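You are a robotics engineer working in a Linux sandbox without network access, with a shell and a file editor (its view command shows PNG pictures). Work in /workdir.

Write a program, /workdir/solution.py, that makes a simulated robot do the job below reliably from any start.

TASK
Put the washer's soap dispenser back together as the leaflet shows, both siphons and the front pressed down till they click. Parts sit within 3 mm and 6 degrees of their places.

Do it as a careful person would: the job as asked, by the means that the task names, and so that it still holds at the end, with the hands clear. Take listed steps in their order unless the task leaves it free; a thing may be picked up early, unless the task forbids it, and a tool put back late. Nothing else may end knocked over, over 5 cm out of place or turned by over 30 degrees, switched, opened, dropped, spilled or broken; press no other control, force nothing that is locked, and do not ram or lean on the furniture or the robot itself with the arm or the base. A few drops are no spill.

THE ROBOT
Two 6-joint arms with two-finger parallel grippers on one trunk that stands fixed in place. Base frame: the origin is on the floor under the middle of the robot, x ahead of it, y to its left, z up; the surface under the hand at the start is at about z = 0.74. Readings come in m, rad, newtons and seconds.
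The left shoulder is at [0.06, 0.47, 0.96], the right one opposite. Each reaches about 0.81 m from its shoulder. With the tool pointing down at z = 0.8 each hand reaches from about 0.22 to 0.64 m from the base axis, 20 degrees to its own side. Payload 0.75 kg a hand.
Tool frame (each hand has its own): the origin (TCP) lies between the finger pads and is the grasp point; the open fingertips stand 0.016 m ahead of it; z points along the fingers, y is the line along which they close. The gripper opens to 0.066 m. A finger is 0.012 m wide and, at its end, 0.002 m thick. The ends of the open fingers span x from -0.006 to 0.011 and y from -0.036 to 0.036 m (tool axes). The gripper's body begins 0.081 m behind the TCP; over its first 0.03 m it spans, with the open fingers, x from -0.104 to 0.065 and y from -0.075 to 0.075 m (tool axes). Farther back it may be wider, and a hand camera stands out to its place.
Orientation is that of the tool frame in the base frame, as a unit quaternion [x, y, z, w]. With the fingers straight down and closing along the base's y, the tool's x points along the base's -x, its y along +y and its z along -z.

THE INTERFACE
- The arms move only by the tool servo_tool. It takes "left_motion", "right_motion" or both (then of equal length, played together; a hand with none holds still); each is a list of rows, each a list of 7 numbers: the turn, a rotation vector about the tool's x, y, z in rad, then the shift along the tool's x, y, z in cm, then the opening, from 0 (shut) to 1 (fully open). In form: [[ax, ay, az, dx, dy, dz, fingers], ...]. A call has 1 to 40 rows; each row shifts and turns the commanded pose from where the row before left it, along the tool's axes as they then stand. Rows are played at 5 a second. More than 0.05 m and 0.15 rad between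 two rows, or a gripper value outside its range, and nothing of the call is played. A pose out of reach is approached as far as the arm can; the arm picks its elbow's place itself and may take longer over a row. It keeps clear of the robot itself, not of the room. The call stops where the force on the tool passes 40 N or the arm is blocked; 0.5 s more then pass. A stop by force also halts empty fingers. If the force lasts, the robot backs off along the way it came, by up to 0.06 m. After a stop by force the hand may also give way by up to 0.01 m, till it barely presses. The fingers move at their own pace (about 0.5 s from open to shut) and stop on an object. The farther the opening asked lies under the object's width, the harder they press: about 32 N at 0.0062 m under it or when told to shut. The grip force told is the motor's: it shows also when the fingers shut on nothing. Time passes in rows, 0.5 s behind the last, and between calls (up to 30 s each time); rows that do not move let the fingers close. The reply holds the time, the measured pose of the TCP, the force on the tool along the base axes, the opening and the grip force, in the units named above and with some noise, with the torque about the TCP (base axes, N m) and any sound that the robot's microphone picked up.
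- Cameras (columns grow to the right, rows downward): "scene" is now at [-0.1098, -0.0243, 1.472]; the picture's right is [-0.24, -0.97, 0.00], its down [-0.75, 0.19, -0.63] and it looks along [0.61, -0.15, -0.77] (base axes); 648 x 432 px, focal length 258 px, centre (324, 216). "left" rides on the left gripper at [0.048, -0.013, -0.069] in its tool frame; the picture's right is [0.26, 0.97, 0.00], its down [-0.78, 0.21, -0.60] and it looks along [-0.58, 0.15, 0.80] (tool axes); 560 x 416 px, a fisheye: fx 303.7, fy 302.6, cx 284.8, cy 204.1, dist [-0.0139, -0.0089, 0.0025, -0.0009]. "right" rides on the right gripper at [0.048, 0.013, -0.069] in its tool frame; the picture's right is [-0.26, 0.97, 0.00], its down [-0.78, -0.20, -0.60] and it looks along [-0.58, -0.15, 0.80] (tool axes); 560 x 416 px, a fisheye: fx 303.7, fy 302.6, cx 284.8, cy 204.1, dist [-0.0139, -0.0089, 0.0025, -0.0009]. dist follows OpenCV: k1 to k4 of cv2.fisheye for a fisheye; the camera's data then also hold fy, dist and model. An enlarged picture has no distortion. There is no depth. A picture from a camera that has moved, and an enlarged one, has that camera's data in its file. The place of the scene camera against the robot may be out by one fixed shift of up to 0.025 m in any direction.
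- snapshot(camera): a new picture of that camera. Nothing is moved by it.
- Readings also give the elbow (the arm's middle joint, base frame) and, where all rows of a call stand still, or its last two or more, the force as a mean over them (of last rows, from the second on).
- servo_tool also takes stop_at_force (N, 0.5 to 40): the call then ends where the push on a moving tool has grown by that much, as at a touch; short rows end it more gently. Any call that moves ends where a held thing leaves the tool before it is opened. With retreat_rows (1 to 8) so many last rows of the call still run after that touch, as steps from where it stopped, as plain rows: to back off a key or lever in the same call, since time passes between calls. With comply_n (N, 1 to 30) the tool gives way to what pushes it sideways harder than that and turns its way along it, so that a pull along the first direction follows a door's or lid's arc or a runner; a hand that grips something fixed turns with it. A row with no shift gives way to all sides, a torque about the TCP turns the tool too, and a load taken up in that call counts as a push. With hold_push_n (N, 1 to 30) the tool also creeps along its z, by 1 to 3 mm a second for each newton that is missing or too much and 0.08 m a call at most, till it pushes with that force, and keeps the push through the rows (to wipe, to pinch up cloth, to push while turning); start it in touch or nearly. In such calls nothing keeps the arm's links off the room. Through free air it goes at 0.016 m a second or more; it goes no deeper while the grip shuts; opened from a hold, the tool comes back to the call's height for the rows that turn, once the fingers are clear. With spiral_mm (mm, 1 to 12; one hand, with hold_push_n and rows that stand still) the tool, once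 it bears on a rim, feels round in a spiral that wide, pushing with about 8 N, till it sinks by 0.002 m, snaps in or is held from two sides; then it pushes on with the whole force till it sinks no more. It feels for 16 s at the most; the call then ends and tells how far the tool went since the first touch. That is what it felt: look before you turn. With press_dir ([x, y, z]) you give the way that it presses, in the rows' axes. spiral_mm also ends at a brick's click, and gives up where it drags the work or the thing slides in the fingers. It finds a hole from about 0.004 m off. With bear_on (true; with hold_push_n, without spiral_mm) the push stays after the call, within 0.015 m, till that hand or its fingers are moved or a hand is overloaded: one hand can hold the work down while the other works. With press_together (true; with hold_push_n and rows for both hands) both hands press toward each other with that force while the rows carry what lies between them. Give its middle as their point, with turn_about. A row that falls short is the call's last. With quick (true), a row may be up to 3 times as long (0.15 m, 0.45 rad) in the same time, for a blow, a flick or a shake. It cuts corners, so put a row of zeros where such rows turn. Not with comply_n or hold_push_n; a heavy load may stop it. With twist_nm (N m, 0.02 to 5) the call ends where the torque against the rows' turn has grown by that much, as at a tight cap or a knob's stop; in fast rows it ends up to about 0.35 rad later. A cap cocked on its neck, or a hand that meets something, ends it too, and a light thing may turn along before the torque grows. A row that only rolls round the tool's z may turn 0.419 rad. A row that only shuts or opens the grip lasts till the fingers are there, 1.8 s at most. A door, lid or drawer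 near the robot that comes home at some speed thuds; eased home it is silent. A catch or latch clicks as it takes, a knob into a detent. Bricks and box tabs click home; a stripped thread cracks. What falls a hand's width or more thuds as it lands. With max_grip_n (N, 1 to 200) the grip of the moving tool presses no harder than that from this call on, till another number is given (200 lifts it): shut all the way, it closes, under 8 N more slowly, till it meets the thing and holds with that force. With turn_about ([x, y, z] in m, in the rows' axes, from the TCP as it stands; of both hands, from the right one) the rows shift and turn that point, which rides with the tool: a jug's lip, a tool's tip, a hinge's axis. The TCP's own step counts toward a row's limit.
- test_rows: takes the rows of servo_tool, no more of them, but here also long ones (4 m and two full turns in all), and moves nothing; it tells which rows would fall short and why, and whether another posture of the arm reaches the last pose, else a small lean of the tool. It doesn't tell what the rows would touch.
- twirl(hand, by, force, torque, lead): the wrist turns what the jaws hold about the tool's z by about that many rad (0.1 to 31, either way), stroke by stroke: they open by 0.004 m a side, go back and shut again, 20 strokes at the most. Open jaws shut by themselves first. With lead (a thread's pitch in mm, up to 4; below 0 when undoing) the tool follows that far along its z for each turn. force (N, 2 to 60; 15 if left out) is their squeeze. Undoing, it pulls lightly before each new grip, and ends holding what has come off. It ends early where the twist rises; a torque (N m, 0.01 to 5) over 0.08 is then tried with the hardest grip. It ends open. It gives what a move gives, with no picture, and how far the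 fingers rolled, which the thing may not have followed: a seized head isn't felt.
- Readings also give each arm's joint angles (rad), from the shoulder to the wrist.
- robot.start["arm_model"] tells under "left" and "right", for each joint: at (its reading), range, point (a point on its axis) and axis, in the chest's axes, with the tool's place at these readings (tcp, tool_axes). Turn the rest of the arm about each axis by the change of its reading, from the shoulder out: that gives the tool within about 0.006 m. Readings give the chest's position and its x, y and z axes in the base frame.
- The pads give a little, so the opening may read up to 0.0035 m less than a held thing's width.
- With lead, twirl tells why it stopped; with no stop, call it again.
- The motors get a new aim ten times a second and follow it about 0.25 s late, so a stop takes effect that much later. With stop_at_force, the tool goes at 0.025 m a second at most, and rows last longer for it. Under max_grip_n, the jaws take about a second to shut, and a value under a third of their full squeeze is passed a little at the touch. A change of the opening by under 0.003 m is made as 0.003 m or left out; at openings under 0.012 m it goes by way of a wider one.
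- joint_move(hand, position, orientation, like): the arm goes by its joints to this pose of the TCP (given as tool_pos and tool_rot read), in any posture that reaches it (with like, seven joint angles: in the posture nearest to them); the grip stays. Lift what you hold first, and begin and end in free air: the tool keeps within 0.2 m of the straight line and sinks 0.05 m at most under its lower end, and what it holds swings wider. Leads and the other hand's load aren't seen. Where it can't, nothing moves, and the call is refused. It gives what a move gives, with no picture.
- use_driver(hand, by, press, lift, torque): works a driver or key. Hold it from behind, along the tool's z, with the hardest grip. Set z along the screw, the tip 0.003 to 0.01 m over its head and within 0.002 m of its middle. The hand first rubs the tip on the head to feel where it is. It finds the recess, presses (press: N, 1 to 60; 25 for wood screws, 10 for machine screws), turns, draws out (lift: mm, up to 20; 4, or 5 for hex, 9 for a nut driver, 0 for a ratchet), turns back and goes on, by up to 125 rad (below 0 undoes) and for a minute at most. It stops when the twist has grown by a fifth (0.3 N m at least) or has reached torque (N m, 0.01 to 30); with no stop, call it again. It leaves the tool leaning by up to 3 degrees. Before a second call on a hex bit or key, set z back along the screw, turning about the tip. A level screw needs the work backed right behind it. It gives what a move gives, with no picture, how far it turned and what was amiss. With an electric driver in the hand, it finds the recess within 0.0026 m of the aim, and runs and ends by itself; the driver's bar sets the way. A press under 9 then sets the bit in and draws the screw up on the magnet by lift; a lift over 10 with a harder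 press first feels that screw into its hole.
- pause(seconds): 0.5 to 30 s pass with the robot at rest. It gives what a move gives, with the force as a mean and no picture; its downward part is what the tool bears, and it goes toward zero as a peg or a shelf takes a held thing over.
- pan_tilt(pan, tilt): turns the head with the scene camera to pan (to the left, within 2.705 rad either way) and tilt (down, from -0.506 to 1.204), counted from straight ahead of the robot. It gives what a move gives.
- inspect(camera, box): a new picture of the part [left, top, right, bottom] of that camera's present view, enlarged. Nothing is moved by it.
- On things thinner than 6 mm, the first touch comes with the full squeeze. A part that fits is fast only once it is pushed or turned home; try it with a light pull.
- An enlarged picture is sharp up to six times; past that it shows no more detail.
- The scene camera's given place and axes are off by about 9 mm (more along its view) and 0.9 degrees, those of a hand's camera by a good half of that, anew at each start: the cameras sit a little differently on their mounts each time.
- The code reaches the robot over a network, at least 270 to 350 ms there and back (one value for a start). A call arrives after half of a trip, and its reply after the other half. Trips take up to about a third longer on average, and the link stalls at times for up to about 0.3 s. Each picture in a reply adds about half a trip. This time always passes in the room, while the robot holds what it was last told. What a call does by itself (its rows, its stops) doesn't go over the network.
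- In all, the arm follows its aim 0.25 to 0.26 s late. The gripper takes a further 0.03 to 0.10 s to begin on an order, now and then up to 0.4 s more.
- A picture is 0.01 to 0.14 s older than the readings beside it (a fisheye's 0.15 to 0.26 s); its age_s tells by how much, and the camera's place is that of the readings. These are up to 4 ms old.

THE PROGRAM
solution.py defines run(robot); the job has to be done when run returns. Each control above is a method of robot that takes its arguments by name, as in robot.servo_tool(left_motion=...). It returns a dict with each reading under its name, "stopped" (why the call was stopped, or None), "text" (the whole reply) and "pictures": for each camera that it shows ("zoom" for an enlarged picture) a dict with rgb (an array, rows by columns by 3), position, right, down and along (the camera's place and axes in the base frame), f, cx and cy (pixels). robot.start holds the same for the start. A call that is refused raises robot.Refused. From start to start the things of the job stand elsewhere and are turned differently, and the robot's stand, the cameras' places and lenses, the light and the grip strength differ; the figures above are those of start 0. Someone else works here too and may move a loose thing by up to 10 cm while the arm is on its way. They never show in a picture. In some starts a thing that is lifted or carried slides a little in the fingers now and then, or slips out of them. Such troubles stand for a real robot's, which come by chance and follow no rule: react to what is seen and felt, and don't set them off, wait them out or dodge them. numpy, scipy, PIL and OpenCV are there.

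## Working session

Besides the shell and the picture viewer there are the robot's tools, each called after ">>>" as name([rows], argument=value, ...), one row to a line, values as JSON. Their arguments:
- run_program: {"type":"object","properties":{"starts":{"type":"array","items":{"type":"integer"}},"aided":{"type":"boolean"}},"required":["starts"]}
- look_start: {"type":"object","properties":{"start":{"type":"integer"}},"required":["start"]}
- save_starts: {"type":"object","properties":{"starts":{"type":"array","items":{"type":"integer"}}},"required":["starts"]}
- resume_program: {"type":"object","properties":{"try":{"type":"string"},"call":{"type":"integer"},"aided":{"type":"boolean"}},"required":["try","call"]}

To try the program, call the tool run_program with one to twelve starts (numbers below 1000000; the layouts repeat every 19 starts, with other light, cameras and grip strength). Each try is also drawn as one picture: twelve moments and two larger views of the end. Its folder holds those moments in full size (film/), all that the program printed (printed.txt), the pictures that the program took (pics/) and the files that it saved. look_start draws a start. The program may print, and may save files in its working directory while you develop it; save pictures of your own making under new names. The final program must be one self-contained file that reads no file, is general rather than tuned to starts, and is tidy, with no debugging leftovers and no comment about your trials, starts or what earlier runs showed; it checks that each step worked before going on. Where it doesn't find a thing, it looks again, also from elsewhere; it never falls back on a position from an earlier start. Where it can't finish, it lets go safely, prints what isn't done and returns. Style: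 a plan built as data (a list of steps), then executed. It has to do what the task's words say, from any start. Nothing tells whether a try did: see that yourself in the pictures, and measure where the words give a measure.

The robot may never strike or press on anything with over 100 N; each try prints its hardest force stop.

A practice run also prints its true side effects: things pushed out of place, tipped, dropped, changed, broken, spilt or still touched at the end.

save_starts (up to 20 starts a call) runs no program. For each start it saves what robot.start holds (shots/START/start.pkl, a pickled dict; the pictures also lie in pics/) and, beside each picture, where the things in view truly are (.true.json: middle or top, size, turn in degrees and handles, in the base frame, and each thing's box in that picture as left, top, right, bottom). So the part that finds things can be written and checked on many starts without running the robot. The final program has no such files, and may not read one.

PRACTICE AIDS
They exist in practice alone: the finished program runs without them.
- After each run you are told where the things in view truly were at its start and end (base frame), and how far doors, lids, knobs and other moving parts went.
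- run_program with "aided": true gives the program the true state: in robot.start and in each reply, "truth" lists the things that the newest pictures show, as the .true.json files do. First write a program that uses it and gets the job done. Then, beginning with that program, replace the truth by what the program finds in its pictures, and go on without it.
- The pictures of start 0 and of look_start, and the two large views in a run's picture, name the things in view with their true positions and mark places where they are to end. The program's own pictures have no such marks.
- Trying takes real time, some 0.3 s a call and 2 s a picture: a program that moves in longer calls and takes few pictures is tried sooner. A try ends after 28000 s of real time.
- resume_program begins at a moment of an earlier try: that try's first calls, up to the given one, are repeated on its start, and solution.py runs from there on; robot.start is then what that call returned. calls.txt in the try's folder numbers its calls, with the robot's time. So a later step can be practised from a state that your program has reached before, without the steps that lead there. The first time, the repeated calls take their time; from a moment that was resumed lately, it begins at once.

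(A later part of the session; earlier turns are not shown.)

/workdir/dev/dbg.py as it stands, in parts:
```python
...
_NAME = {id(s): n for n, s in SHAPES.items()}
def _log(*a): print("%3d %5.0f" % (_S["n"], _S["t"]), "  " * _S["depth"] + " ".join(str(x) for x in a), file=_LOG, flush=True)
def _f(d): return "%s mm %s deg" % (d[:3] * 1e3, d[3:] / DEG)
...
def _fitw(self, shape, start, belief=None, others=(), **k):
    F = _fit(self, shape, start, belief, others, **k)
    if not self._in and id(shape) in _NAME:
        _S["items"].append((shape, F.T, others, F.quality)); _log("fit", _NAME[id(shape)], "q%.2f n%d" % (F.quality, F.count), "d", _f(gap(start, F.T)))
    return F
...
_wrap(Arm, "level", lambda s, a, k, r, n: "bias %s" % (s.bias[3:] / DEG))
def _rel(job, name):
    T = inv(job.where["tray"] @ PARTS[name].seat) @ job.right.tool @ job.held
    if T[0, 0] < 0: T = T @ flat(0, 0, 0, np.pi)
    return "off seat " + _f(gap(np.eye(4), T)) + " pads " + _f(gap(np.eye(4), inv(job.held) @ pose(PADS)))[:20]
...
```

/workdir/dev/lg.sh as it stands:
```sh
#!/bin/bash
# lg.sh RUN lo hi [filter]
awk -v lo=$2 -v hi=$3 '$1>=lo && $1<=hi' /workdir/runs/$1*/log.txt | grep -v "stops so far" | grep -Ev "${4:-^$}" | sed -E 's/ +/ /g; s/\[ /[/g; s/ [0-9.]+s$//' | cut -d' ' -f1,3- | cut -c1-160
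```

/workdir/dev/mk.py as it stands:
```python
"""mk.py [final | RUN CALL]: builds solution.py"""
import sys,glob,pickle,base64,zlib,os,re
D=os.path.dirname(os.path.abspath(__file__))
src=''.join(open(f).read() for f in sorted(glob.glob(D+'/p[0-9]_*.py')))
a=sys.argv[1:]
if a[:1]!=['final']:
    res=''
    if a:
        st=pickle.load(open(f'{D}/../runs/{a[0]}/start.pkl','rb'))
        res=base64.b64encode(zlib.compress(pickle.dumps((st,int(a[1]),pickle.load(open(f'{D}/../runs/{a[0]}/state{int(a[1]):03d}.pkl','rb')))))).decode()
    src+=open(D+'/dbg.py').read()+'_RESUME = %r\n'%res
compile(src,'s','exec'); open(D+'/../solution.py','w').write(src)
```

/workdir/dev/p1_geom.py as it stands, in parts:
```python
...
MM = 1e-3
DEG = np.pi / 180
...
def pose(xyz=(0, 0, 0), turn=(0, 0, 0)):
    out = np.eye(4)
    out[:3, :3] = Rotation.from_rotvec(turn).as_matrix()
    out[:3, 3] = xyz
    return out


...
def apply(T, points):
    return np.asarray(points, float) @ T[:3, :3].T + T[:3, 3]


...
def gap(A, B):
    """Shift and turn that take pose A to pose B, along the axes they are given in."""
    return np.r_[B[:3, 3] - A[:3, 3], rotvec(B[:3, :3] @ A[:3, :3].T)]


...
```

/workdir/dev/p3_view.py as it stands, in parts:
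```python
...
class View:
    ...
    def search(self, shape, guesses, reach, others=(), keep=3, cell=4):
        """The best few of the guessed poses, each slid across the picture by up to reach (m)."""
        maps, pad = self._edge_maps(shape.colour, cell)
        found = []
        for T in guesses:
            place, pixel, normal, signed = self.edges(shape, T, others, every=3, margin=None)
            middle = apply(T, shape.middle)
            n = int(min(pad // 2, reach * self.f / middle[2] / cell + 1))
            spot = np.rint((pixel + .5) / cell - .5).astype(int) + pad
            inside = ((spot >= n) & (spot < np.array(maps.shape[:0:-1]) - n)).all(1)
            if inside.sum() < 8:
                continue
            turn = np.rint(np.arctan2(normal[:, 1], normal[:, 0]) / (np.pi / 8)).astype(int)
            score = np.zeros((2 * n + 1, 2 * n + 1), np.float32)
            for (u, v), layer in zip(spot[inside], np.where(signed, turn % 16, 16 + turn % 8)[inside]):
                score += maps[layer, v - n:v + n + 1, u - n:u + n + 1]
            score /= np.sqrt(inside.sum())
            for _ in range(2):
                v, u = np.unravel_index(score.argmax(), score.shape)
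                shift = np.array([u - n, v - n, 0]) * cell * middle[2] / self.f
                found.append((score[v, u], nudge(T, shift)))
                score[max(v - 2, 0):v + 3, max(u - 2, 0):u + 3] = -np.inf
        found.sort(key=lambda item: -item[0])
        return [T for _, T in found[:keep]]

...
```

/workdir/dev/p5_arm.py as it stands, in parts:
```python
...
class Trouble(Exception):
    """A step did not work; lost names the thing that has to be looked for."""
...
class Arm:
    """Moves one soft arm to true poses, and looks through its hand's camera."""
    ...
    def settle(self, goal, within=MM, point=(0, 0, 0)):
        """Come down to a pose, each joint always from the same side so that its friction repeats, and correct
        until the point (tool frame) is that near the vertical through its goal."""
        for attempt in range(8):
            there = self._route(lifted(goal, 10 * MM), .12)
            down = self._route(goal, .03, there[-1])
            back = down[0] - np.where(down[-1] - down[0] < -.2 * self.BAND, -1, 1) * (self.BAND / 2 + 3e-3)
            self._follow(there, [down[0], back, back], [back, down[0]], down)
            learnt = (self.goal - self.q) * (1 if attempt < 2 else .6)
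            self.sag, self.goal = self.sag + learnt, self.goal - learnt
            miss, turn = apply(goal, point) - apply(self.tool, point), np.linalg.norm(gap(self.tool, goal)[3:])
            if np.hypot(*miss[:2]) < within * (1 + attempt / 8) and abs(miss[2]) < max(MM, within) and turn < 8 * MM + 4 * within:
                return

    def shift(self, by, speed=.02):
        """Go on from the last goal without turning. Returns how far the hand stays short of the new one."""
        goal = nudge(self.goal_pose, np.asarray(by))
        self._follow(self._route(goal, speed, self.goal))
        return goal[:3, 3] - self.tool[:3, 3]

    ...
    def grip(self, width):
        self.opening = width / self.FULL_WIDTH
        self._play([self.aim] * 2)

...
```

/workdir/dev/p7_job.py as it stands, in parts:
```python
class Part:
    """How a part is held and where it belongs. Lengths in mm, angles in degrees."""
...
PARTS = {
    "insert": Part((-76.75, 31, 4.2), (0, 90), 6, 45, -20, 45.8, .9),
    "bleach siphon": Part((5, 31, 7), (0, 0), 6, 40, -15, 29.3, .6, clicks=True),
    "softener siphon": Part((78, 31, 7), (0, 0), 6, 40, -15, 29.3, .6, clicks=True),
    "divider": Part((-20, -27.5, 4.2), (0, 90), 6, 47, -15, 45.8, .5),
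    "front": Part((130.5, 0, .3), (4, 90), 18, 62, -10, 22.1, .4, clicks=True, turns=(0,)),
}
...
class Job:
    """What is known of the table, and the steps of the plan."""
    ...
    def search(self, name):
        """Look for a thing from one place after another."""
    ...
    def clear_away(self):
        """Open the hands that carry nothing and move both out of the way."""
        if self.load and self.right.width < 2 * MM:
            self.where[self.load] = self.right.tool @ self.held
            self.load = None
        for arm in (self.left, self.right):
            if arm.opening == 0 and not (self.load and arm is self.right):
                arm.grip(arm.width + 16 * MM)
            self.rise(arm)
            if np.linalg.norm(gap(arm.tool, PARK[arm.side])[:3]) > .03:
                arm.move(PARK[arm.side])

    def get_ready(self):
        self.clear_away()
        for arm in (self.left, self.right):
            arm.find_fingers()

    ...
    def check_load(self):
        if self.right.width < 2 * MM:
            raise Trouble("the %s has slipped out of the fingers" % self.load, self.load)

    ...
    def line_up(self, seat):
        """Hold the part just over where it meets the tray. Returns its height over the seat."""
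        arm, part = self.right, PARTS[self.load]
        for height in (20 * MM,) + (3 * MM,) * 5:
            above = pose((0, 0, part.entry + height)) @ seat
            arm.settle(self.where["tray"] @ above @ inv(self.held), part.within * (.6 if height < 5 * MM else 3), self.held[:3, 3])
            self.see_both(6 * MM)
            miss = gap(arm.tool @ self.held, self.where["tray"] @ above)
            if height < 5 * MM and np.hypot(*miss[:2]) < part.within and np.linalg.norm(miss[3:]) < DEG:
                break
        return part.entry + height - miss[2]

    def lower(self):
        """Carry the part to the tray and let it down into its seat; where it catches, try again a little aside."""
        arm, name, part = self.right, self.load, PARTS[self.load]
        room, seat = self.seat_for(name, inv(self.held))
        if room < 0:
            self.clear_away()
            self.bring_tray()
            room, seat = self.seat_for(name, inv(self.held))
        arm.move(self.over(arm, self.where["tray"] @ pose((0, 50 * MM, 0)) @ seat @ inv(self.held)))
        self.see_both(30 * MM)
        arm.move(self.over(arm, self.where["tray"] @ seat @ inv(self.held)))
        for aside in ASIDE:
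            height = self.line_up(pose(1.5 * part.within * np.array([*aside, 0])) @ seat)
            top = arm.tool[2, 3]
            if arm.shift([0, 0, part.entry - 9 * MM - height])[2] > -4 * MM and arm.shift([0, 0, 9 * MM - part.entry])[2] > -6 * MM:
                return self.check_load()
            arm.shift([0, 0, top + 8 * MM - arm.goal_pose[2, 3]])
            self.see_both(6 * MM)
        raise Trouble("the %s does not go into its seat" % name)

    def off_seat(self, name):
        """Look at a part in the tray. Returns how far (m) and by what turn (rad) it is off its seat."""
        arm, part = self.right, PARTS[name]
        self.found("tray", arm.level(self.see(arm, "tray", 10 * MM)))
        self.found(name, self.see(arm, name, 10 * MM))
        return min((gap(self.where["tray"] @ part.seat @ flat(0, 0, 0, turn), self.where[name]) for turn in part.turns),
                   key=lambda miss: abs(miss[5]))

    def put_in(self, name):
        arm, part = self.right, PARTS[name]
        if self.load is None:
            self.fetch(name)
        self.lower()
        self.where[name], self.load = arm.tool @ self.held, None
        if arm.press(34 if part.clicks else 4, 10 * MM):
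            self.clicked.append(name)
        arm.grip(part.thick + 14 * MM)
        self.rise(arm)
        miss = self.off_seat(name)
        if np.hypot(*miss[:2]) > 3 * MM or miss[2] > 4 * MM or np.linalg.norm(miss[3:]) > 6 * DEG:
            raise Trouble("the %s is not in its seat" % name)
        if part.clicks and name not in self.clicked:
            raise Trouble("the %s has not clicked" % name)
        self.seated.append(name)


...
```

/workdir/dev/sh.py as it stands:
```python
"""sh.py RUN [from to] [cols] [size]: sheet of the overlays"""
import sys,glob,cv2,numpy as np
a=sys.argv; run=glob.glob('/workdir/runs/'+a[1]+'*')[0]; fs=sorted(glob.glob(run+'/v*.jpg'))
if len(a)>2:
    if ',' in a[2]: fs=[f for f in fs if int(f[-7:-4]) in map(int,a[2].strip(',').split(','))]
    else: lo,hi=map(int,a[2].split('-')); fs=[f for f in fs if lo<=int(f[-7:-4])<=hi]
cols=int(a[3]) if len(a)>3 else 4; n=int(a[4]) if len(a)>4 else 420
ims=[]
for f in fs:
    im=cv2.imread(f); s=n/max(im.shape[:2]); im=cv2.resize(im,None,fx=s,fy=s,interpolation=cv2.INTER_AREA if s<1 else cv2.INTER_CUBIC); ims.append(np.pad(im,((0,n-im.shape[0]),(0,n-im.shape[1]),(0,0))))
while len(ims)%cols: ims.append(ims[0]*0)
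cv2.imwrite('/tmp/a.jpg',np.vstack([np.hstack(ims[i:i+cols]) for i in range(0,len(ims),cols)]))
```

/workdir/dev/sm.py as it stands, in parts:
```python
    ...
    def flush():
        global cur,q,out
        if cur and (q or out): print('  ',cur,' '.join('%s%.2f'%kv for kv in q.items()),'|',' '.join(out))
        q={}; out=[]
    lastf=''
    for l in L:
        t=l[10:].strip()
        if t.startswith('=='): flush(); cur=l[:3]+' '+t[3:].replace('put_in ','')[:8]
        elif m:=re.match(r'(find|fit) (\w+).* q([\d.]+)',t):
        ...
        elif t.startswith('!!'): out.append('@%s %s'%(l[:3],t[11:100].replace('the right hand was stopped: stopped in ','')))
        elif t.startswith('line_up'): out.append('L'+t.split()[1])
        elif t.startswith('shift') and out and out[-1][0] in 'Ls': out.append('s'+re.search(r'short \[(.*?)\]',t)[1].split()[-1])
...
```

View /tmp/a.jpg

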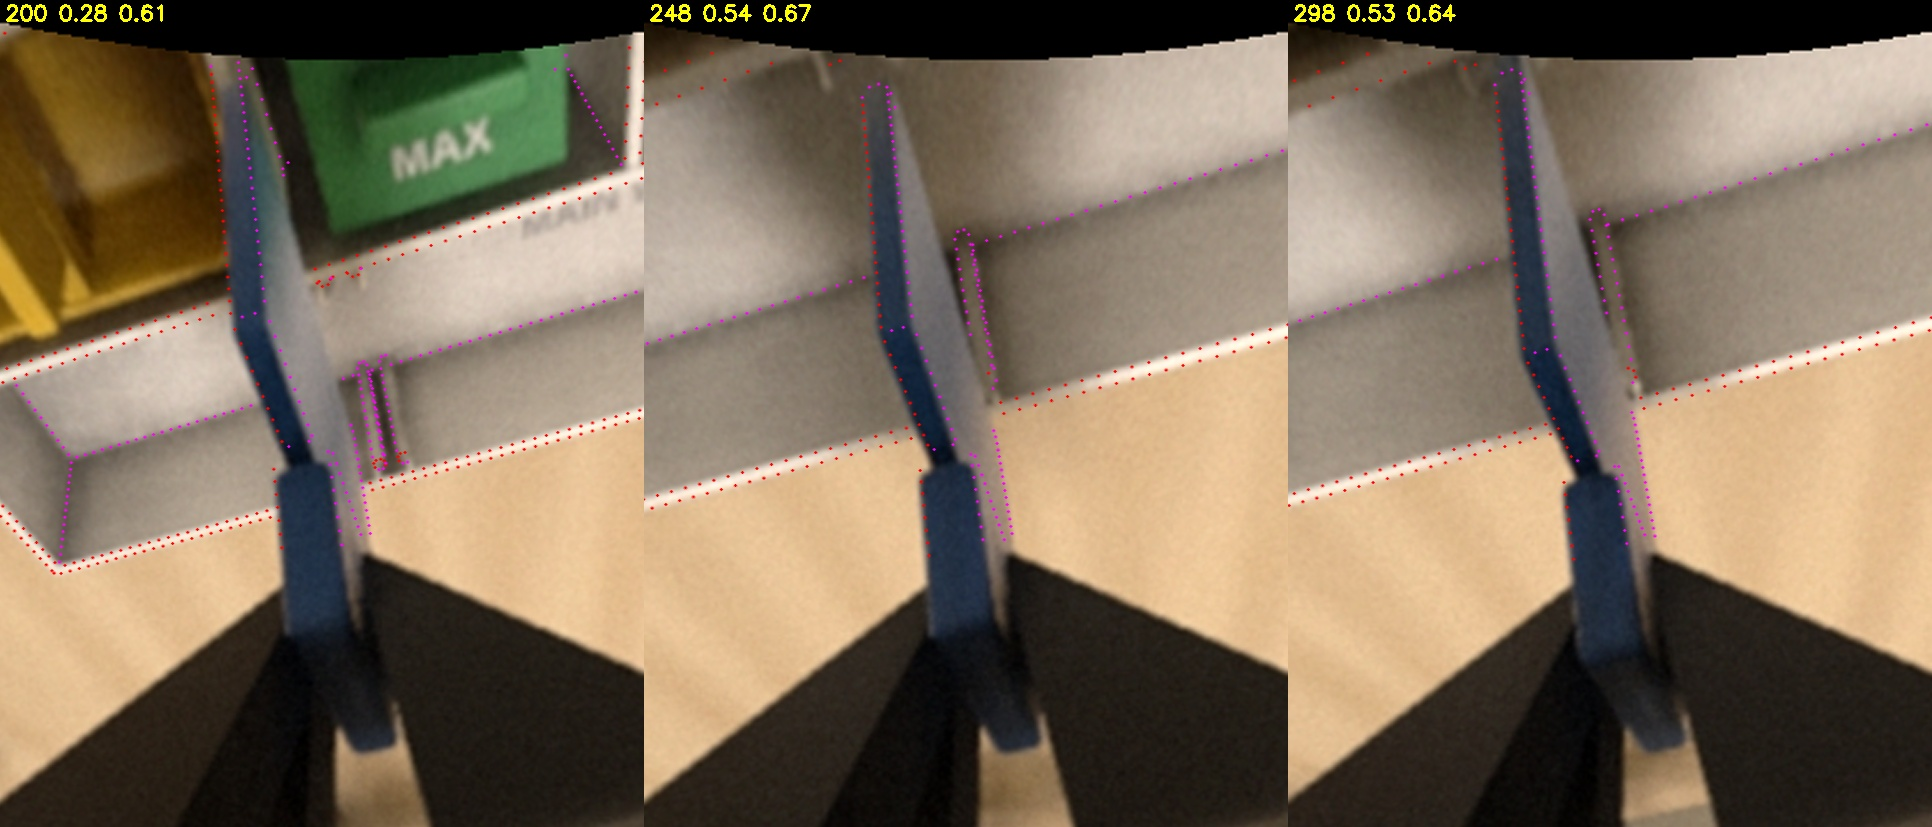

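```bash
cd /workdir; dev/lg.sh 023_start4 164 226 "fit div|level|grip|find tray" | head -40; grep -h "see_both" runs/023_start4/log.txt | sed -E 's/.*pads//' | tr -s ' ' | tr '\n' ' '; python3 dev/sh.py 023_start4 212,214,217 3 560
```

```text
164 find divider q0.67 n183 (414.0 -345.2 741.6) yaw 90.1 tilt 0.6 d [2.3 -1.5 -1.2] mm [-0.2 -0.4 -0.2] deg
165 settle x1 bend 2.22 miss [-0.3 -0.5 -0.9] mm [0.3 0.1 0. ] deg
166 find divider q0.66 n129 (415.2 -345.2 742.6) yaw 90.0 tilt 1.2 d [1.1 0. 1. ] mm [-0.3 -1.6 -0.1] deg
167 shift [-0. 0. -19.] short [0.4 -0.1 0.2] F [0.5 -1.3 3.2]
168 find divider q0.68 n181 (416.0 -346.1 742.4) yaw 90.2 tilt 0.4 d [0.8 -0.8 -0.2] mm [0.1 0.8 0.2] deg
170 move (413.8 -345.9 913.0) yaw -0.1 tilt 19.4 bend 2.12 miss [0.3 -1.7 -0.7] mm [-0.4 -0.2 -0.3] deg
171 move (383.9 -17.9 912.8) yaw 87.7 tilt 19.0 bend 1.24 miss [2.1 -6.2 -6.2] mm [-2. -0.3 -1.7] deg
172 see_both off seat [-7. 65.9 89.1] mm [2.4 1.7 -1.9] deg pads [0.1 2.4 65.9] mm 
173 move (383.3 38.2 923.5) yaw 87.7 tilt 19.6 bend 0.86 miss [3.3 -5.7 -8.2] mm [-2.4 -0.5 -2. ] deg
175 settle x2 bend 0.97 miss [-1.8 -0.1 -1.2] mm [-0. -0.2 0.3] deg
176 see_both off seat [-0.8 -4.3 64.7] mm [-4.4 0.9 0.1] deg pads [-0.1 1.6 66. ] mm 
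181 settle x5 bend 0.85 miss [-0.3 -0.3 0.7] mm [0. -0.1 0. ] deg
182 see_both off seat [-0.1 5.1 47. ] mm [2.7 0.2 -0.4] deg pads [-0.6 0.3 67.9] mm 
188 settle x6 bend 0.90 miss [0.1 -0.2 -0.1] mm [-0.1 0.2 0.1] deg
189 see_both off seat [-0.8 2.4 48.1] mm [1.6 -0.5 -0.2] deg pads [-0.4 1. 68.8] mm 
197 settle x8 bend 0.95 miss [0.5 -0. 0. ] mm [0. 0. -0.1] deg
198 see_both off seat [-1.2 0.9 47.2] mm [1. -0. -0.2] deg pads [-0.3 1.8 70. ] mm 
201 > stopped in row 9 (right hand): the held thing left the tool; the commanded pose is now the measured one
201 !! TROUBLE the right hand was stopped: stopped in row 9 (right hand): the held thing left the tool; the commanded pose is now the measured one
201 == recover
203 move (420.0 -380.0 1020.0) yaw 0.0 tilt 0.0 bend 1.63 miss [-2.6 0. -3.1] mm [1.4 0.4 0.1] deg
203 == put_in divider
203 choose room 0.54 hold (0.0 0.6 65.0) yaw -90.0 tilt 25.0
205 move (383.5 39.0 864.0) yaw 88.6 tilt 25.1 bend 1.10 miss [-0.2 -1.6 -3.2] mm [-0.2 0.4 -0.3] deg
206 find divider q0.38 n142 (378.3 39.7 801.4) yaw -176.6 tilt 1.5 d [-5.2 -0.1 8.6] mm [0.8 -1.2 4.8] deg
206 find divider q0.37 n135 (379.3 41.4 796.5) yaw -178.4 tilt 0.7 d [-4.2 1.6 3.7] mm [0. -0.7 2.9] deg
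211 settle x4 bend 1.10 miss [-0.5 -0.2 -0.6] mm [-0.1 0.1 0.1] deg
212 find divider q0.23 n126 (379.2 40.9 803.8) yaw -179.8 tilt 1.2 d [0.9 1.2 2.4] mm [0.2 1.2 -3.2] deg
212 find divider q0.37 n82 (391.7 -6.8 803.4) yaw -155.1 tilt 1.7 d [13.3 -46.5 2. ] mm [-0.1 -0.5 21.5] deg
212 !! TROUBLE the divider is not where it was
212 == recover
213 move (420.0 -380.0 1020.0) yaw 0.0 tilt 0.0 bend 1.63 miss [-3.2 1.2 -2.4] mm [1.5 0. 0.3] deg
214 find divider q0.63 n174 (372.1 40.0 742.7) yaw 179.8 tilt 0.5 d [-6.2 0.3 -1.3] mm [0.4 -0.5 89.8] deg
214 == put_in divider
214 choose room 0.54 hold (-0.0 -0.2 64.9) yaw -90.0 tilt 20.0
216 move (372.1 39.6 864.2) yaw 89.8 tilt 20.5 bend 1.05 miss [0.5 -0.8 -0.2] mm [0.2 0. -0.3] deg
217 find divider q0.74 n115 (381.9 43.2 738.7) yaw 178.9 tilt 0.5 d [9.7 3.2 -4.1] mm [-0. 0.2 -0.9] deg
222 settle x4 bend 1.01 miss [0. -0.2 0.6] mm [0.1 0.2 -0.1] deg
223 find divider q0.78 n75 (381.8 41.2 740.9) yaw 178.3 tilt 0.9 d [-0.1 -2. 2.2] mm [-1.4 -0.3 -0.6] deg
224 shift [-0. 0. -19.3] short [0.2 0.3 0.2] F [0.1 1. 2.1]
 [-0.1 0.9 52.9] mm   [ 0.1 2.2 56.1] mm   [ 0.1 2.2 56.1] mm   [ 0.1 2.2 56.1] mm   [ 0. 2.2 56.1] mm   [-0. 2.2 56.1] mm   [ 0.1 2.2 56.1] mm   [-0.6 0.3 51.6] mm   [-0.3 0.3 58. ] mm   [-0.4 0.3 58.1] mm   [-0.7 0.2 50.5] mm   [-1.1 0.3 51.1] mm   [-1. 0.3 51.1] mm   [ 0.1 2.4 65.9] mm   [-0.1 1.6 66. ] mm   [-0.6 0.3 67.9] mm   [-0.4 1. 68.8] mm   [-0.3 1.8 70. ] mm   [-0. 0.3 54.9] mm   [-0. -0. 54.7] mm   [-0.1 -1.5 67.3] mm   [-0.1 -0.8 67.8] mm   [-0. -0.4 68.3] mm   [ 0.1 0.4 68.7] mm   [ 0.1 0.9 69.4] mm   [ 3.8 1.7 73.2] mm   [ 4.2 2.1 74.3] mm   [ 3.9 1.2 74.4] mm  
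```

View /tmp/a.jpg

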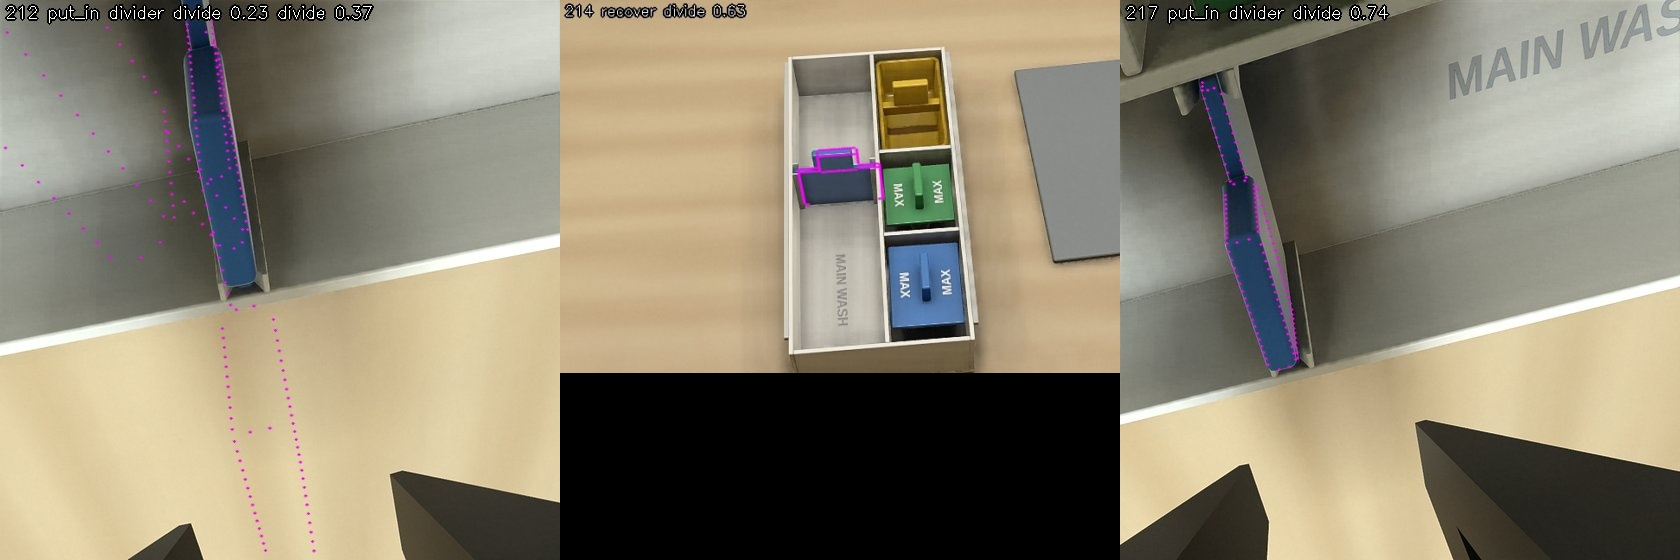

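```bash
cd /workdir/dev; python3 - <<'E'
s=open('p7_job.py').read()
s=s.replace('''Part((-76.75, 31, 4.2), (0, 90), 6, 45, -20, 45.8, .9)''','''Part((-76.75, 31, 4.2), (0, 90), 6, 41, -20, 45.8, 1.2)''')
s=s.replace("(0, 0), 6, 40, -15, 29.3, .6,","(0, 0), 6, 39, -15, 29.3, .8,")
s=s.replace('''Part((-20, -27.5, 4.2), (0, 90), 6, 47, -15, 45.8, .5)''','''Part((-20, -27.5, 4.2), (0, 0), 27.6, 46.5, -15, 45.8, 1)''')
s=s.replace('''Part((130.5, 0, .3), (4, 90), 18, 62, -10, 22.1, .4,''','''Part((131, 0, 0), (4, 90), 18, 59, 0, 50, .7,''')
s=s.replace('''            if arm.shift([0, 0, part.entry - 9 * MM - height])[2] > -4 * MM and arm.shift([0, 0, 9 * MM - part.entry])[2] > -6 * MM:
                return self.check_load()
''','''            if self.let_down(height):
                return self.check_load()
''')
s=s.replace('''    def lower(self):''','''    def let_down(self, height):
        """Go straight down by that height in short steps. Returns whether the part has gone in without catching."""
        steps = np.arange(height - 12 * MM, 3 * MM, -12 * MM)
        for before, after in zip([height, *steps], [*steps, 0]):
            if self.right.shift([0, 0, after - before])[2] < (-5 if after else -7) * MM:
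                return False
        return True

    def lower(self):''')
s=s.replace('''        for height in (20 * MM,) + (3 * MM,) * 5:''','''        for height in (15 * MM,) + (3 * MM,) * 3:''')
s=s.replace('''part.within * (.6 if height < 5 * MM else 3)''','''part.within * (.7 if height < 5 * MM else 3)''')
s=s.replace('''np.linalg.norm(miss[3:]) < DEG:''','''np.linalg.norm(miss[3:]) < 1.5 * DEG:''')
s=s.replace("pose(1.5 * part.within * np.array([*aside, 0]))","pose(part.within * np.array([*aside, 0]))")
s=s.replace('''        miss = self.off_seat(name)
        if np.hypot(*miss[:2]) > 3 * MM or miss[2] > 4 * MM or np.linalg.norm(miss[3:]) > 6 * DEG:
            raise Trouble("the %s is not in its seat" % name)
''','''        miss = self.off_seat(name)
        if name not in self.clicked and (np.hypot(*miss[:2]) > 3 * MM or miss[2] > 4 * MM or np.linalg.norm(miss[3:]) > 6 * DEG):
            raise Trouble("the %s is not in its seat" % name)
''')
s=s.replace('''        if self.load and self.right.width < 2 * MM:
            self.where[self.load] = self.right.tool @ self.held
            self.load = None
        for arm''','''        for arm''')
s=s.replace('''        self.clear_away()
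        if trouble.lost:
            self.search(trouble.lost)''','''        lost = trouble.lost
        if self.load:
            self.right.grip(0)
            if self.right.width < 2 * MM:
                self.where[self.load], lost, self.load = self.right.tool @ self.held, self.load, None
        self.clear_away()
        if lost:
            self.search(lost)''')
open('p7_job.py','w').write(s)
s=open('p3_view.py').read()
s=s.replace('''            n = int(min(pad // 2, reach * self.f / middle[2] / cell + 1))''','''            n = int(min(pad // 2, reach * self.f / max(middle[2], .02) / cell + 1))''')
open('p3_view.py','w').write(s)
s=open('p5_arm.py').read()
s=s.replace('''        for attempt in range(8):
            there''','''        sag = self.sag
        for attempt in range(5):
            there''')
s=s.replace('''            learnt = (self.goal - self.q) * (1 if attempt < 2 else .6)
            self.sag, self.goal = self.sag + learnt, self.goal - learnt
            miss, turn = apply(goal, point) - apply(self.tool, point), np.linalg.norm(gap(self.tool, goal)[3:])
''','''            miss, turn = apply(goal, point) - apply(self.tool, point), np.linalg.norm(gap(self.tool, goal)[3:])
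            if miss[2] < (-5 if attempt else -12) * MM:
                self.sag = sag
                raise Trouble("something is under the %s hand" % self.side)
            learnt = (self.goal - self.q) * (1 if attempt < 2 else .6)
            self.sag, self.goal = self.sag + learnt, self.goal - learnt
''')
s=s.replace("abs(miss[2]) < max(MM, within) and turn < 8 * MM + 4 * within:","abs(miss[2]) < max(1.5 * MM, within) and turn < .5 * DEG + 4 * within:")
open('p5_arm.py','w').write(s)
s=open('dbg.py').read()
s=s.replace('''def _rel(job''','''_fo = Arm._follow
def _follow(self, *legs):
    _fo(self, *legs)
    with open("joints.pkl", "ab") as f: _pk.dump((_S["n"], self.side, len(legs), [np.array(l) for l in legs], self.q, self.sag, self.way, self.force), f)
Arm._follow = _follow
def _rel(job''')
s=s.replace('''_S["items"].append((shape, F.T, others, F.quality)); _log("fit", _NAME[id(shape)], "q%.2f n%d" % (F.quality, F.count), "d", _f(gap(start, F.T)))''','''_S["fits"].append((shape, F.T, others, F.quality))''')
s=s.replace('''def _rel(job''','''_S["fits"] = []; _sl = Job.see_load
def _see_load(self, view):
    _S["fits"].clear(); before = self.held
    try: _sl(self, view)
    finally:
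        fs = _S["fits"]; it = max(fs, key=lambda it: it[3] + .08 * (it is fs[0])); _S["items"].append(it)
        _log("fit", self.load, "q%.2f first %.2f" % (it[3], fs[0][3]), "d", _f(gap(before, self.held)))
Job.see_load = _see_load
def _rel(job''')
open('dbg.py','w').write(s)
s=open('sm.py').read()
s=s.replace('''r'(find|fit) (\\w+).* q([\\d.]+)\'''','''r'(find|fit) (\\w+).*? q([\\d.]+)\'''')
s=s.replace("""        elif t.startswith('line_up'): out.append('L'+t.split()[1])""","""        elif t.startswith('see_both'):
            z=float(re.findall(r'-?[\\d.]+',t.split('pads')[1])[2]); off=re.findall(r'-?[\\d.]+',t)[:2]
            if abs(z-lastz)>2: out.append('z%.0f'%z); lastz=z
        elif t.startswith('line_up'): out.append('L%s(%s,%s)'%(t.split()[1],*off))""")
s=s.replace("    lastf=''\n","    lastf=''; lastz=0\n").replace("flush(); cur=l[:3]","flush(); lastz=0; cur=l[:3]")
s=s.replace("out.append('s'+re.search(r'short \\[(.*?)\\]',t)[1].split()[-1])","out.append('s%.0f'%float(re.search(r'short \\[(.*?)\\]',t)[1].split()[-1]))")
s=s.replace("out.append(re.sub(r'\\s+',' ',t[t.index('['):]).replace('[ ','['))","out.append('['+' '.join('%.0f'%float(x) for x in re.findall(r'-?[\\d.]+',t))+']')")
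open('sm.py','w').write(s)
E
python3 mk.py
```

```text
(no output)
```

>>> run_program(starts=[1,4,5,6,7])

```text
start 1: the program ran to its end; ended at 778 s after 306 calls; force stops 0; side effects: none; picture: runs/024_start1/film.png
truly, at the start (base frame, m): soap dispenser middle [0.395, 0.146, 0.765], turned 0.0 degrees; soap divider middle [0.356, -0.314, 0.778], turned -93.0 degrees; prewash insert middle [0.42, -0.095, 0.778], turned 134.0 degrees; bleach siphon middle [0.331, -0.256, 0.774], turned 141.0 degrees; softener siphon middle [0.404, -0.243, 0.774], turned -93.0 degrees; dispenser front middle [0.353, -0.388, 0.786], turned -93.0 degrees; draining board middle [0.359, -0.256, 0.752], turned -93.0 degrees; network plug middle [0.516, -0.488, 0.746], turned 90.0 degrees
truly, at the end (base frame, m): soap dispenser middle [0.355, 0.031, 0.765], turned -179.0 degrees; soap divider middle [0.375, 0.06, 0.776], turned -179.0 degrees; prewash insert middle [0.432, 0.003, 0.776], turned -178.0 degrees; bleach siphon middle [0.351, 0.0, 0.775], turned 1.0 degrees; softener siphon middle [0.278, -0.002, 0.775], turned -179.0 degrees; dispenser front middle [0.224, 0.028, 0.78], turned -178.0 degrees; bottom letter boxes door middle [0.497, -0.656, 1.07], turned to 0.0 degrees (shut 0.0, open 105.0); draining board middle [0.359, -0.255, 0.752], turned -93.0 degrees; network plug middle [0.516, -0.488, 0.746], turned 90.0 degrees; teal t-shirt middle [0.579, 0.483, 0.781], its own corners (two of the hem, then the upper outer ends) [[0.644, 0.483, 0.746], [0.583, 0.481, 0.746], [0.545, 0.577, 0.746], [0.63, 0.402, 0.746]], the middle of its top edge [0.504, 0.512, 0.751], 18% lying open; network plug middle [0.516, -0.532, 0.746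], turned 90.0 degrees; third letter boxes door middle [0.497, -0.656, 1.21], turned to 0.0 degrees (shut 0.0, open 105.0); power plug middle [0.518, -0.588, 0.745], turned 90.0 degrees; blue network lead middle [0.648, -0.51, 0.743]; power plug middle [0.518, -0.632, 0.745], turned 90.0 degrees; washing tub middle [0.665, 0.49, 0.777], turned 0.0 degrees
truly, parts that move: bottom letter boxes door turns from 0 (shut) to 105 (open) degrees: 0 at the start, 0 to 0 on the way, 0 at the end; third letter boxes door turns from 0 (shut) to 105 (open) degrees: 0 at the start, 0 to 0 on the way, 0 at the end
Trouble: the tray is not where it was

start 4: the program ran to its end; ended at 598 s after 243 calls; force stops 0; side effects: none; picture: runs/024_start4/film.png
truly, at the start (base frame, m): soap dispenser middle [0.412, 0.12, 0.765], turned -8.0 degrees; soap divider middle [0.412, -0.342, 0.778], turned -87.0 degrees; prewash insert middle [0.351, -0.148, 0.778], turned -33.0 degrees; bleach siphon middle [0.365, -0.271, 0.774], turned -87.0 degrees; softener siphon middle [0.437, -0.256, 0.774], turned -106.0 degrees; dispenser front middle [0.416, -0.416, 0.786], turned -87.0 degrees; draining board middle [0.41, -0.284, 0.752], turned -87.0 degrees
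truly, at the end (base frame, m): soap dispenser middle [0.36, 0.021, 0.765], turned -180.0 degrees; soap divider middle [0.38, 0.049, 0.776], turned 180.0 degrees; prewash insert middle [0.437, -0.009, 0.776], turned 1.0 degrees; bleach siphon middle [0.355, -0.01, 0.775], turned 180.0 degrees; softener siphon middle [0.282, -0.011, 0.775], turned -180.0 degrees; dispenser front middle [0.229, 0.02, 0.78], turned -180.0 degrees; draining board middle [0.411, -0.283, 0.752], turned -88.0 degrees; bottom letter boxes door middle [0.497, -0.656, 1.07], turned to 0.0 degrees (shut 0.0, open 105.0); network plug middle [0.516, -0.488, 0.746], turned 90.0 degrees; teal t-shirt middle [0.58, 0.483, 0.781], its own corners (two of the hem, then the upper outer ends) [[0.644, 0.483, 0.746], [0.583, 0.48, 0.746], [0.545, 0.577, 0.746], [0.63, 0.402, 0.746]], the middle of its top edge [0.505, 0.512, 0.751], 18% lying open; network plug middle [0.516, -0.532, 0.746], turned 90.0 degrees; third letter boxes door middle [0.497, -0.656, 1.21], turned to 0.0 degrees (shut 0.0, open 105.0); power plug middle [0.518, -0.588, 0.745], turned 90.0 degrees; blue network lead middle [0.648, -0.51, 0.743]; washing tub middle [0.665, 0.49, 0.777], turned 0.0 degrees; power plug middle [0.518, -0.632, 0.745], turned 90.0 degrees
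truly, parts that move: bottom letter boxes door turns from 0 (shut) to 105 (open) degrees: 0 at the start, 0 to 0 on the way, 0 at the end; third letter boxes door turns from 0 (shut) to 105 (open) degrees: 0 at the start, 0 to 0 on the way, 0 at the end
Trouble: the tray is not where it was

start 5: the program ran to its end; ended at 1926 s after 780 calls; force stops 0; side effects: sd front is still touched; picture: runs/024_start5/film.png
truly, at the start (base frame, m): soap dispenser middle [0.484, 0.178, 0.765], turned -30.0 degrees; soap divider middle [0.426, -0.282, 0.778], turned -99.0 degrees; prewash insert middle [0.469, -0.083, 0.778], turned 30.0 degrees; bleach siphon middle [0.395, -0.203, 0.774], turned -99.0 degrees; softener siphon middle [0.482, -0.218, 0.774], turned -99.0 degrees; dispenser front middle [0.414, -0.356, 0.786], turned -99.0 degrees; draining board middle [0.436, -0.225, 0.752], turned -99.0 degrees
truly, at the end (base frame, m): soap dispenser middle [0.36, 0.058, 0.765], turned -179.0 degrees; soap divider middle [0.379, 0.086, 0.776], turned -179.0 degrees; prewash insert middle [0.436, 0.028, 0.776], turned 1.0 degrees; bleach siphon middle [0.355, 0.027, 0.775], turned -179.0 degrees; softener siphon middle [0.282, 0.026, 0.775], turned -179.0 degrees; dispenser front middle [0.231, 0.06, 0.838], turned -179.0 degrees; draining board middle [0.436, -0.225, 0.752], turned -99.0 degrees; teal t-shirt middle [0.629, 0.533, 0.781], its own corners (two of the hem, then the upper outer ends) [[0.694, 0.533, 0.746], [0.633, 0.531, 0.746], [0.595, 0.627, 0.746], [0.68, 0.452, 0.746]], the middle of its top edge [0.554, 0.562, 0.751], 18% lying open
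truly, parts that move: bottom letter boxes door turns from 0 (shut) to 105 (open) degrees: 0 at the start, 0 to 0 on the way, 0 at the end; third letter boxes door turns from 0 (shut) to 105 (open) degrees: 0 at the start, 0 to 0 on the way, 0 at the end; second letter boxes door turns from 0 (shut) to 105 (open) degrees: 0 at the start, 0 to 0 on the way, 0 at the end
Trouble: the insert is not where it was
Trouble: the front does not go into its seat
Trouble: the front does not go into its seat
Trouble: the front does not go into its seat
Not done: put_in front

start 6: the program ran to its end; ended at 772 s after 312 calls; force stops 0; side effects: none; picture: runs/024_start6/film.png
truly, at the start (base frame, m): soap dispenser middle [0.428, 0.089, 0.765], turned -145.0 degrees; soap divider middle [0.439, -0.399, 0.778], turned -89.0 degrees; prewash insert middle [0.477, -0.149, 0.777], turned -79.0 degrees; bleach siphon middle [0.394, -0.327, 0.774], turned -89.0 degrees; softener siphon middle [0.482, -0.326, 0.774], turned -89.0 degrees; dispenser front middle [0.44, -0.474, 0.786], turned -89.0 degrees; draining board middle [0.438, -0.341, 0.752], turned -89.0 degrees; network plug middle [0.566, -0.538, 0.746], turned 90.0 degrees; bottom letter boxes door middle [0.547, -0.706, 1.07], turned to 0.0 degrees (shut 0.0, open 105.0); network plug middle [0.566, -0.582, 0.746], turned 90.0 degrees; dispenser leaflet middle [0.786, -0.173, 0.873], turned -77.0 degrees; third letter boxes door middle [0.547, -0.706, 1.21], turned to 0.0 degrees (shut 0.0, open 105.0)
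truly, at the end (base frame, m): soap dispenser middle [0.354, 0.013, 0.765], turned -178.0 degrees; soap divider middle [0.372, 0.041, 0.776], turned -178.0 degrees; prewash insert middle [0.432, -0.014, 0.776], turned 2.0 degrees; bleach siphon middle [0.35, -0.018, 0.775], turned -179.0 degrees; softener siphon middle [0.277, -0.02, 0.775], turned -178.0 degrees; dispenser front middle [0.223, 0.009, 0.78], turned -178.0 degrees; draining board middle [0.438, -0.34, 0.752], turned -89.0 degrees; teal t-shirt middle [0.63, 0.433, 0.781], its own corners (two of the hem, then the upper outer ends) [[0.694, 0.433, 0.746], [0.633, 0.43, 0.746], [0.595, 0.527, 0.746], [0.68, 0.352, 0.746]], the middle of its top edge [0.555, 0.462, 0.751], 18% lying open; network plug middle [0.566, -0.538, 0.746], turned 90.0 degrees; bottom letter boxes door middle [0.547, -0.706, 1.07], turned to 0.0 degrees (shut 0.0, open 105.0); network plug middle [0.566, -0.582, 0.746], turned 90.0 degrees; third letter boxes door middle [0.547, -0.706, 1.21], turned to 0.0 degrees (shut 0.0, open 105.0); power plug middle [0.568, -0.638, 0.745], turned 90.0 degrees; washing tub middle [0.715, 0.44, 0.777], turned 0.0 degrees; blue network lead middle [0.698, -0.56, 0.743]; power plug middle [0.568, -0.682, 0.745], turned 90.0 degrees
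truly, parts that move: bottom letter boxes door turns from 0 (shut) to 105 (open) degrees: 0 at the start, 0 to 0 on the way, 0 at the end; third letter boxes door turns from 0 (shut) to 105 (open) degrees: 0 at the start, 0 to 0 on the way, 0 at the end
Trouble: the tray is not where it was

start 7: the program ran to its end; ended at 549 s after 230 calls; force stops 0; side effects: none; picture: runs/024_start7/film.png
truly, at the start (base frame, m): soap dispenser middle [0.457, 0.192, 0.765], turned -145.0 degrees; soap divider middle [0.432, -0.289, 0.778], turned -91.0 degrees; prewash insert middle [0.375, -0.098, 0.778], turned -117.0 degrees; bleach siphon middle [0.39, -0.215, 0.774], turned -91.0 degrees; softener siphon middle [0.478, -0.217, 0.774], turned -91.0 degrees; dispenser front middle [0.431, -0.364, 0.786], turned -91.0 degrees; draining board middle [0.434, -0.231, 0.752], turned -91.0 degrees
truly, at the end (base frame, m): soap dispenser middle [0.356, 0.032, 0.765], turned -179.0 degrees; soap divider middle [0.376, 0.061, 0.776], turned -179.0 degrees; prewash insert middle [0.433, 0.003, 0.776], turned -178.0 degrees; bleach siphon middle [0.351, 0.001, 0.775], turned -179.0 degrees; softener siphon middle [0.278, 0.001, 0.775], turned -179.0 degrees; dispenser front middle [0.225, 0.031, 0.78], turned -179.0 degrees; bottom letter boxes door middle [0.547, -0.606, 1.07], turned to 0.0 degrees (shut 0.0, open 105.0); draining board middle [0.434, -0.231, 0.752], turned -91.0 degrees; network plug middle [0.566, -0.438, 0.746], turned 90.0 degrees; third letter boxes door middle [0.547, -0.606, 1.21], turned to 0.0 degrees (shut 0.0, open 105.0); network plug middle [0.566, -0.482, 0.746], turned 90.0 degrees; power plug middle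 [0.568, -0.538, 0.745], turned 90.0 degrees; power plug middle [0.568, -0.582, 0.745], turned 90.0 degrees; teal t-shirt middle [0.63, 0.533, 0.781], its own corners (two of the hem, then the upper outer ends) [[0.694, 0.533, 0.746], [0.633, 0.53, 0.746], [0.595, 0.627, 0.746], [0.68, 0.452, 0.746]], the middle of its top edge [0.555, 0.562, 0.751], 18% lying open; blue network lead middle [0.698, -0.46, 0.743]; second letter boxes door middle [0.547, -0.606, 1.35], turned to 0.0 degrees (shut 0.0, open 105.0)
truly, parts that move: bottom letter boxes door turns from 0 (shut) to 105 (open) degrees: 0 at the start, 0 to 0 on the way, 0 at the end; third letter boxes door turns from 0 (shut) to 105 (open) degrees: 0 at the start, 0 to 0 on the way, 0 at the end; second letter boxes door turns from 0 (shut) to 105 (open) degrees: 0 at the start, 0 to 0 on the way, 0 at the end
```

```bash
cd /workdir; python3 dev/sm.py 24
```

```text
# 024_start1 306   778
     6 survey t0.77 p0.69 | 
     8 bring_tr t0.30 | @ 11 the tray is not where it was
    11 recover t0.75 | 
    14 bring_tr t0.57 | 
    37 insert p0.71 h0.75 t0.55 | z49 L11(1.2,-1.1) s2 s0 s1 s-0 press4 [-1 1 -0 -1 -1 -0]
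    81 bleach s p0.67 h0.66 t0.55 | z49 L7(-0.3,0.4) s1 s-1 s-0 click20 [1 -1 -1 -1 -1 -1]
   129 softener p0.70 h0.67 t0.59 | z48 L5(0.2,0.1) s-0 s-0 s-0 click22 [1 -1 -0 -1 -2 -0]
   168 divider p0.56 h0.42 t0.47 | z54 L8(-0.5,-0.2) s-0 s1 s1 s1 press4 [0 -0 -2 -0 0 0]
   206 front p0.71 h0.74 t0.57 | z66 L11(0.6,-0.) s2 s0 s-3 s-7 s1 z63 L15(0.5,-0.5) s-0 s0 s-5 s1 L16(1.4,0.2) s-1 s-0 s-4 s-6 s1 L4(0.6,-1.) s1 s-1 s-0 s0 s-1 click16 [-2 0 1 -1 0 0]
# 024_start4 243   598
     6 survey t0.81 p0.64 | 
     8 bring_tr t0.24 | @ 11 the tray is not where it was
    11 recover t0.84 | 
    14 bring_tr t0.61 | 
    37 insert p0.74 h0.78 t0.70 | z49 L6(-0.5,0.9) s0 s0 s-0 s-0 press4 [0 0 -0 0 0 -0]
    68 bleach s p0.73 h0.70 t0.71 | z48 L6(-0.2,-0.5) s-1 s-1 s-1 click20 [1 -0 -1 -0 -0 -0]
   105 softener p0.76 h0.71 t0.70 | z48 L6(-0.1,0.3) s0 s0 s0 click16 [1 -0 -1 -1 -1 -0]
   141 divider p0.72 h0.69 t0.67 | z62 L17(-0.8,-0.3) s0 s1 s1 s1 press4 [-0 0 -1 -0 -0 -0]
   183 front p0.78 h0.83 t0.68 | z67 L12(-0.7,-0.6) s-7 s1 L5(-0.5,-0.2) s-1 s-0 s-0 s-1 s-1 click22 [-1 -0 -0 -1 2 -0]
# 024_start5 780  1925
     6 survey t0.82 p0.73 | 
     8 bring_tr t0.50 | 
    29 insert p0.18 | @ 33 the insert is not where it was
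    33 recover p0.81 | 
    37 insert p0.75 h0.79 t0.69 | z48 L11(-0.6,0.8) s1 s-0 s-1 s-1 press4 [-1 1 -1 1 -1 -0]
    77 bleach s p0.75 h0.68 t0.66 | z48 L9(-0.,0.8) s1 s-0 s0 click14 [1 -1 -1 -1 -1 -0]
   121 softener p0.73 h0.72 t0.66 | z48 L12(0.6,-0.3) s2 s1 s0 click18 [1 -1 -1 -1 -2 -0]
   168 divider p0.63 h0.48 t0.63 | z55 L20(1.2,-0.3) s-8 s-0 L4(0.9,0.5) s-2 s-1 s0 s-0 press4 [-0 0 -1 -0 0 0]
   223 front p0.73 h0.76 t0.67 | z66 L19(-1.1,-0.4) s-10 s1 L13(-0.9,0.6) s-11 s1 L13(-1.4,1.1) s-10 s2 L12(-0.8,0.7) s-10 s1 L19(-0.,0.4) s-11 s-1 L17(-1.7,2.7) s-11 s0 L16(-1.1,2.1) s-11 s2 L14(-1.1,-1.1) s-11 s1 L11(-0.5,1.1) s-10 s1 L10(-1.9,-0.8) s-10 s1 @420 the front does not go into its seat
   423 front h0.77 t0.68 | z66 L14(-1.2,0.2) s-10 s1 L18(-0.3,0.1) s-10 s1 L8(-0.4,1.1) s-10 s1 L14(-0.9,-0.5) s-8 s3 L14(-0.6,1.1) s-10 s2 L13(-1.9,0.7) s-10 s3 L12(-0.3,1.8) s-9 s2 L12(-1.,-1.5) s-10 s1 L15(0.3,2.4) s-10 s1 L18(-0.7,0.) s-10 s1 @594 the front does not go into its seat
   597 front h0.83 t0.68 | z65 L13(-0.5,0.6) s-10 s1 L17(-0.7,0.2) s-10 s-1 L12(-1.,0.9) s-9 s-0 L16(-0.9,1.6) s-10 s0 L15(-0.1,0.9) s-11 s0 L17(-2.4,-0.5) s-10 s0 L13(-0.2,1.6) s-10 s1 L15(-1.9,-1.2) s-10 s-0 L15(0.2,1.2) s-10 s-1 L17(-1.8,1.3) s-11 s0 @780 the front does not go into its seat
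# 024_start6 312   772
     6 survey t0.79 p0.66 | 
     8 bring_tr t0.16 | @ 14 the tray is not where it was
    14 recover t0.80 | 
    17 bring_tr t0.60 | 
    39 insert p0.77 h0.73 t0.63 | z47 L8(0.5,0.4) s1 s0 s-0 s-1 press4 [0 1 -1 0 -1 -0]
    75 bleach s p0.69 h0.72 t0.65 | z48 L8(0.4,0.1) s2 s-0 s0 click16 [1 -0 -1 -1 -1 -1]
   113 softener p0.73 h0.75 t0.67 | z48 L10(-0.3,-0.) s0 s0 s-1 click14 [1 -1 -1 -1 -1 -0]
   156 divider p0.66 h0.68 t0.62 | z56 L10(0.3,-0.1) s-2 s-1 s-4 s-2 press4 [-0 -0 -1 0 -0 0]
   194 front p0.82 h0.72 t0.57 | z66 L17(-1.4,-0.) s-11 s2 L11(-0.5,-0.) s0 s1 s-4 s-9 s2 L11(0.1,0.4) s0 s0 s-5 s-8 s0 L15(-1.3,-0.5) s-9 s0 L10(0.1,0.6) s-0 s-1 s-1 s0 s-2 click16 [-0 -1 0 -1 0 0]
# 024_start7 230   549
     6 survey t0.74 p0.67 | 
     8 bring_tr t0.58 | 
    29 insert p0.74 h0.78 t0.64 | z50 L9(0.1,-0.4) s-1 s-3 s-1 s-0 press4 [-0 2 -1 0 -1 1]
    68 bleach s p0.70 h0.71 t0.66 | z48 L6(-0.3,-0.7) s-0 s-0 s-0 click18 [1 -0 -1 -1 -0 0]
   105 softener p0.72 h0.72 t0.65 | z48 L14(-0.3,0.2) s0 s0 s-0 click16 [1 -1 -1 -1 -0 0]
   150 divider p0.56 h0.29 t0.60 | z57 L8(0.,0.5) s1 s-1 s0 s1 press4 [0 0 -2 -0 0 1]
   185 front p0.79 h0.83 t0.65 | z68 L9(0.5,0.4) s0 s0 s-1 s0 s-2 click20 [0 -0 -0 0 -0 0]
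```

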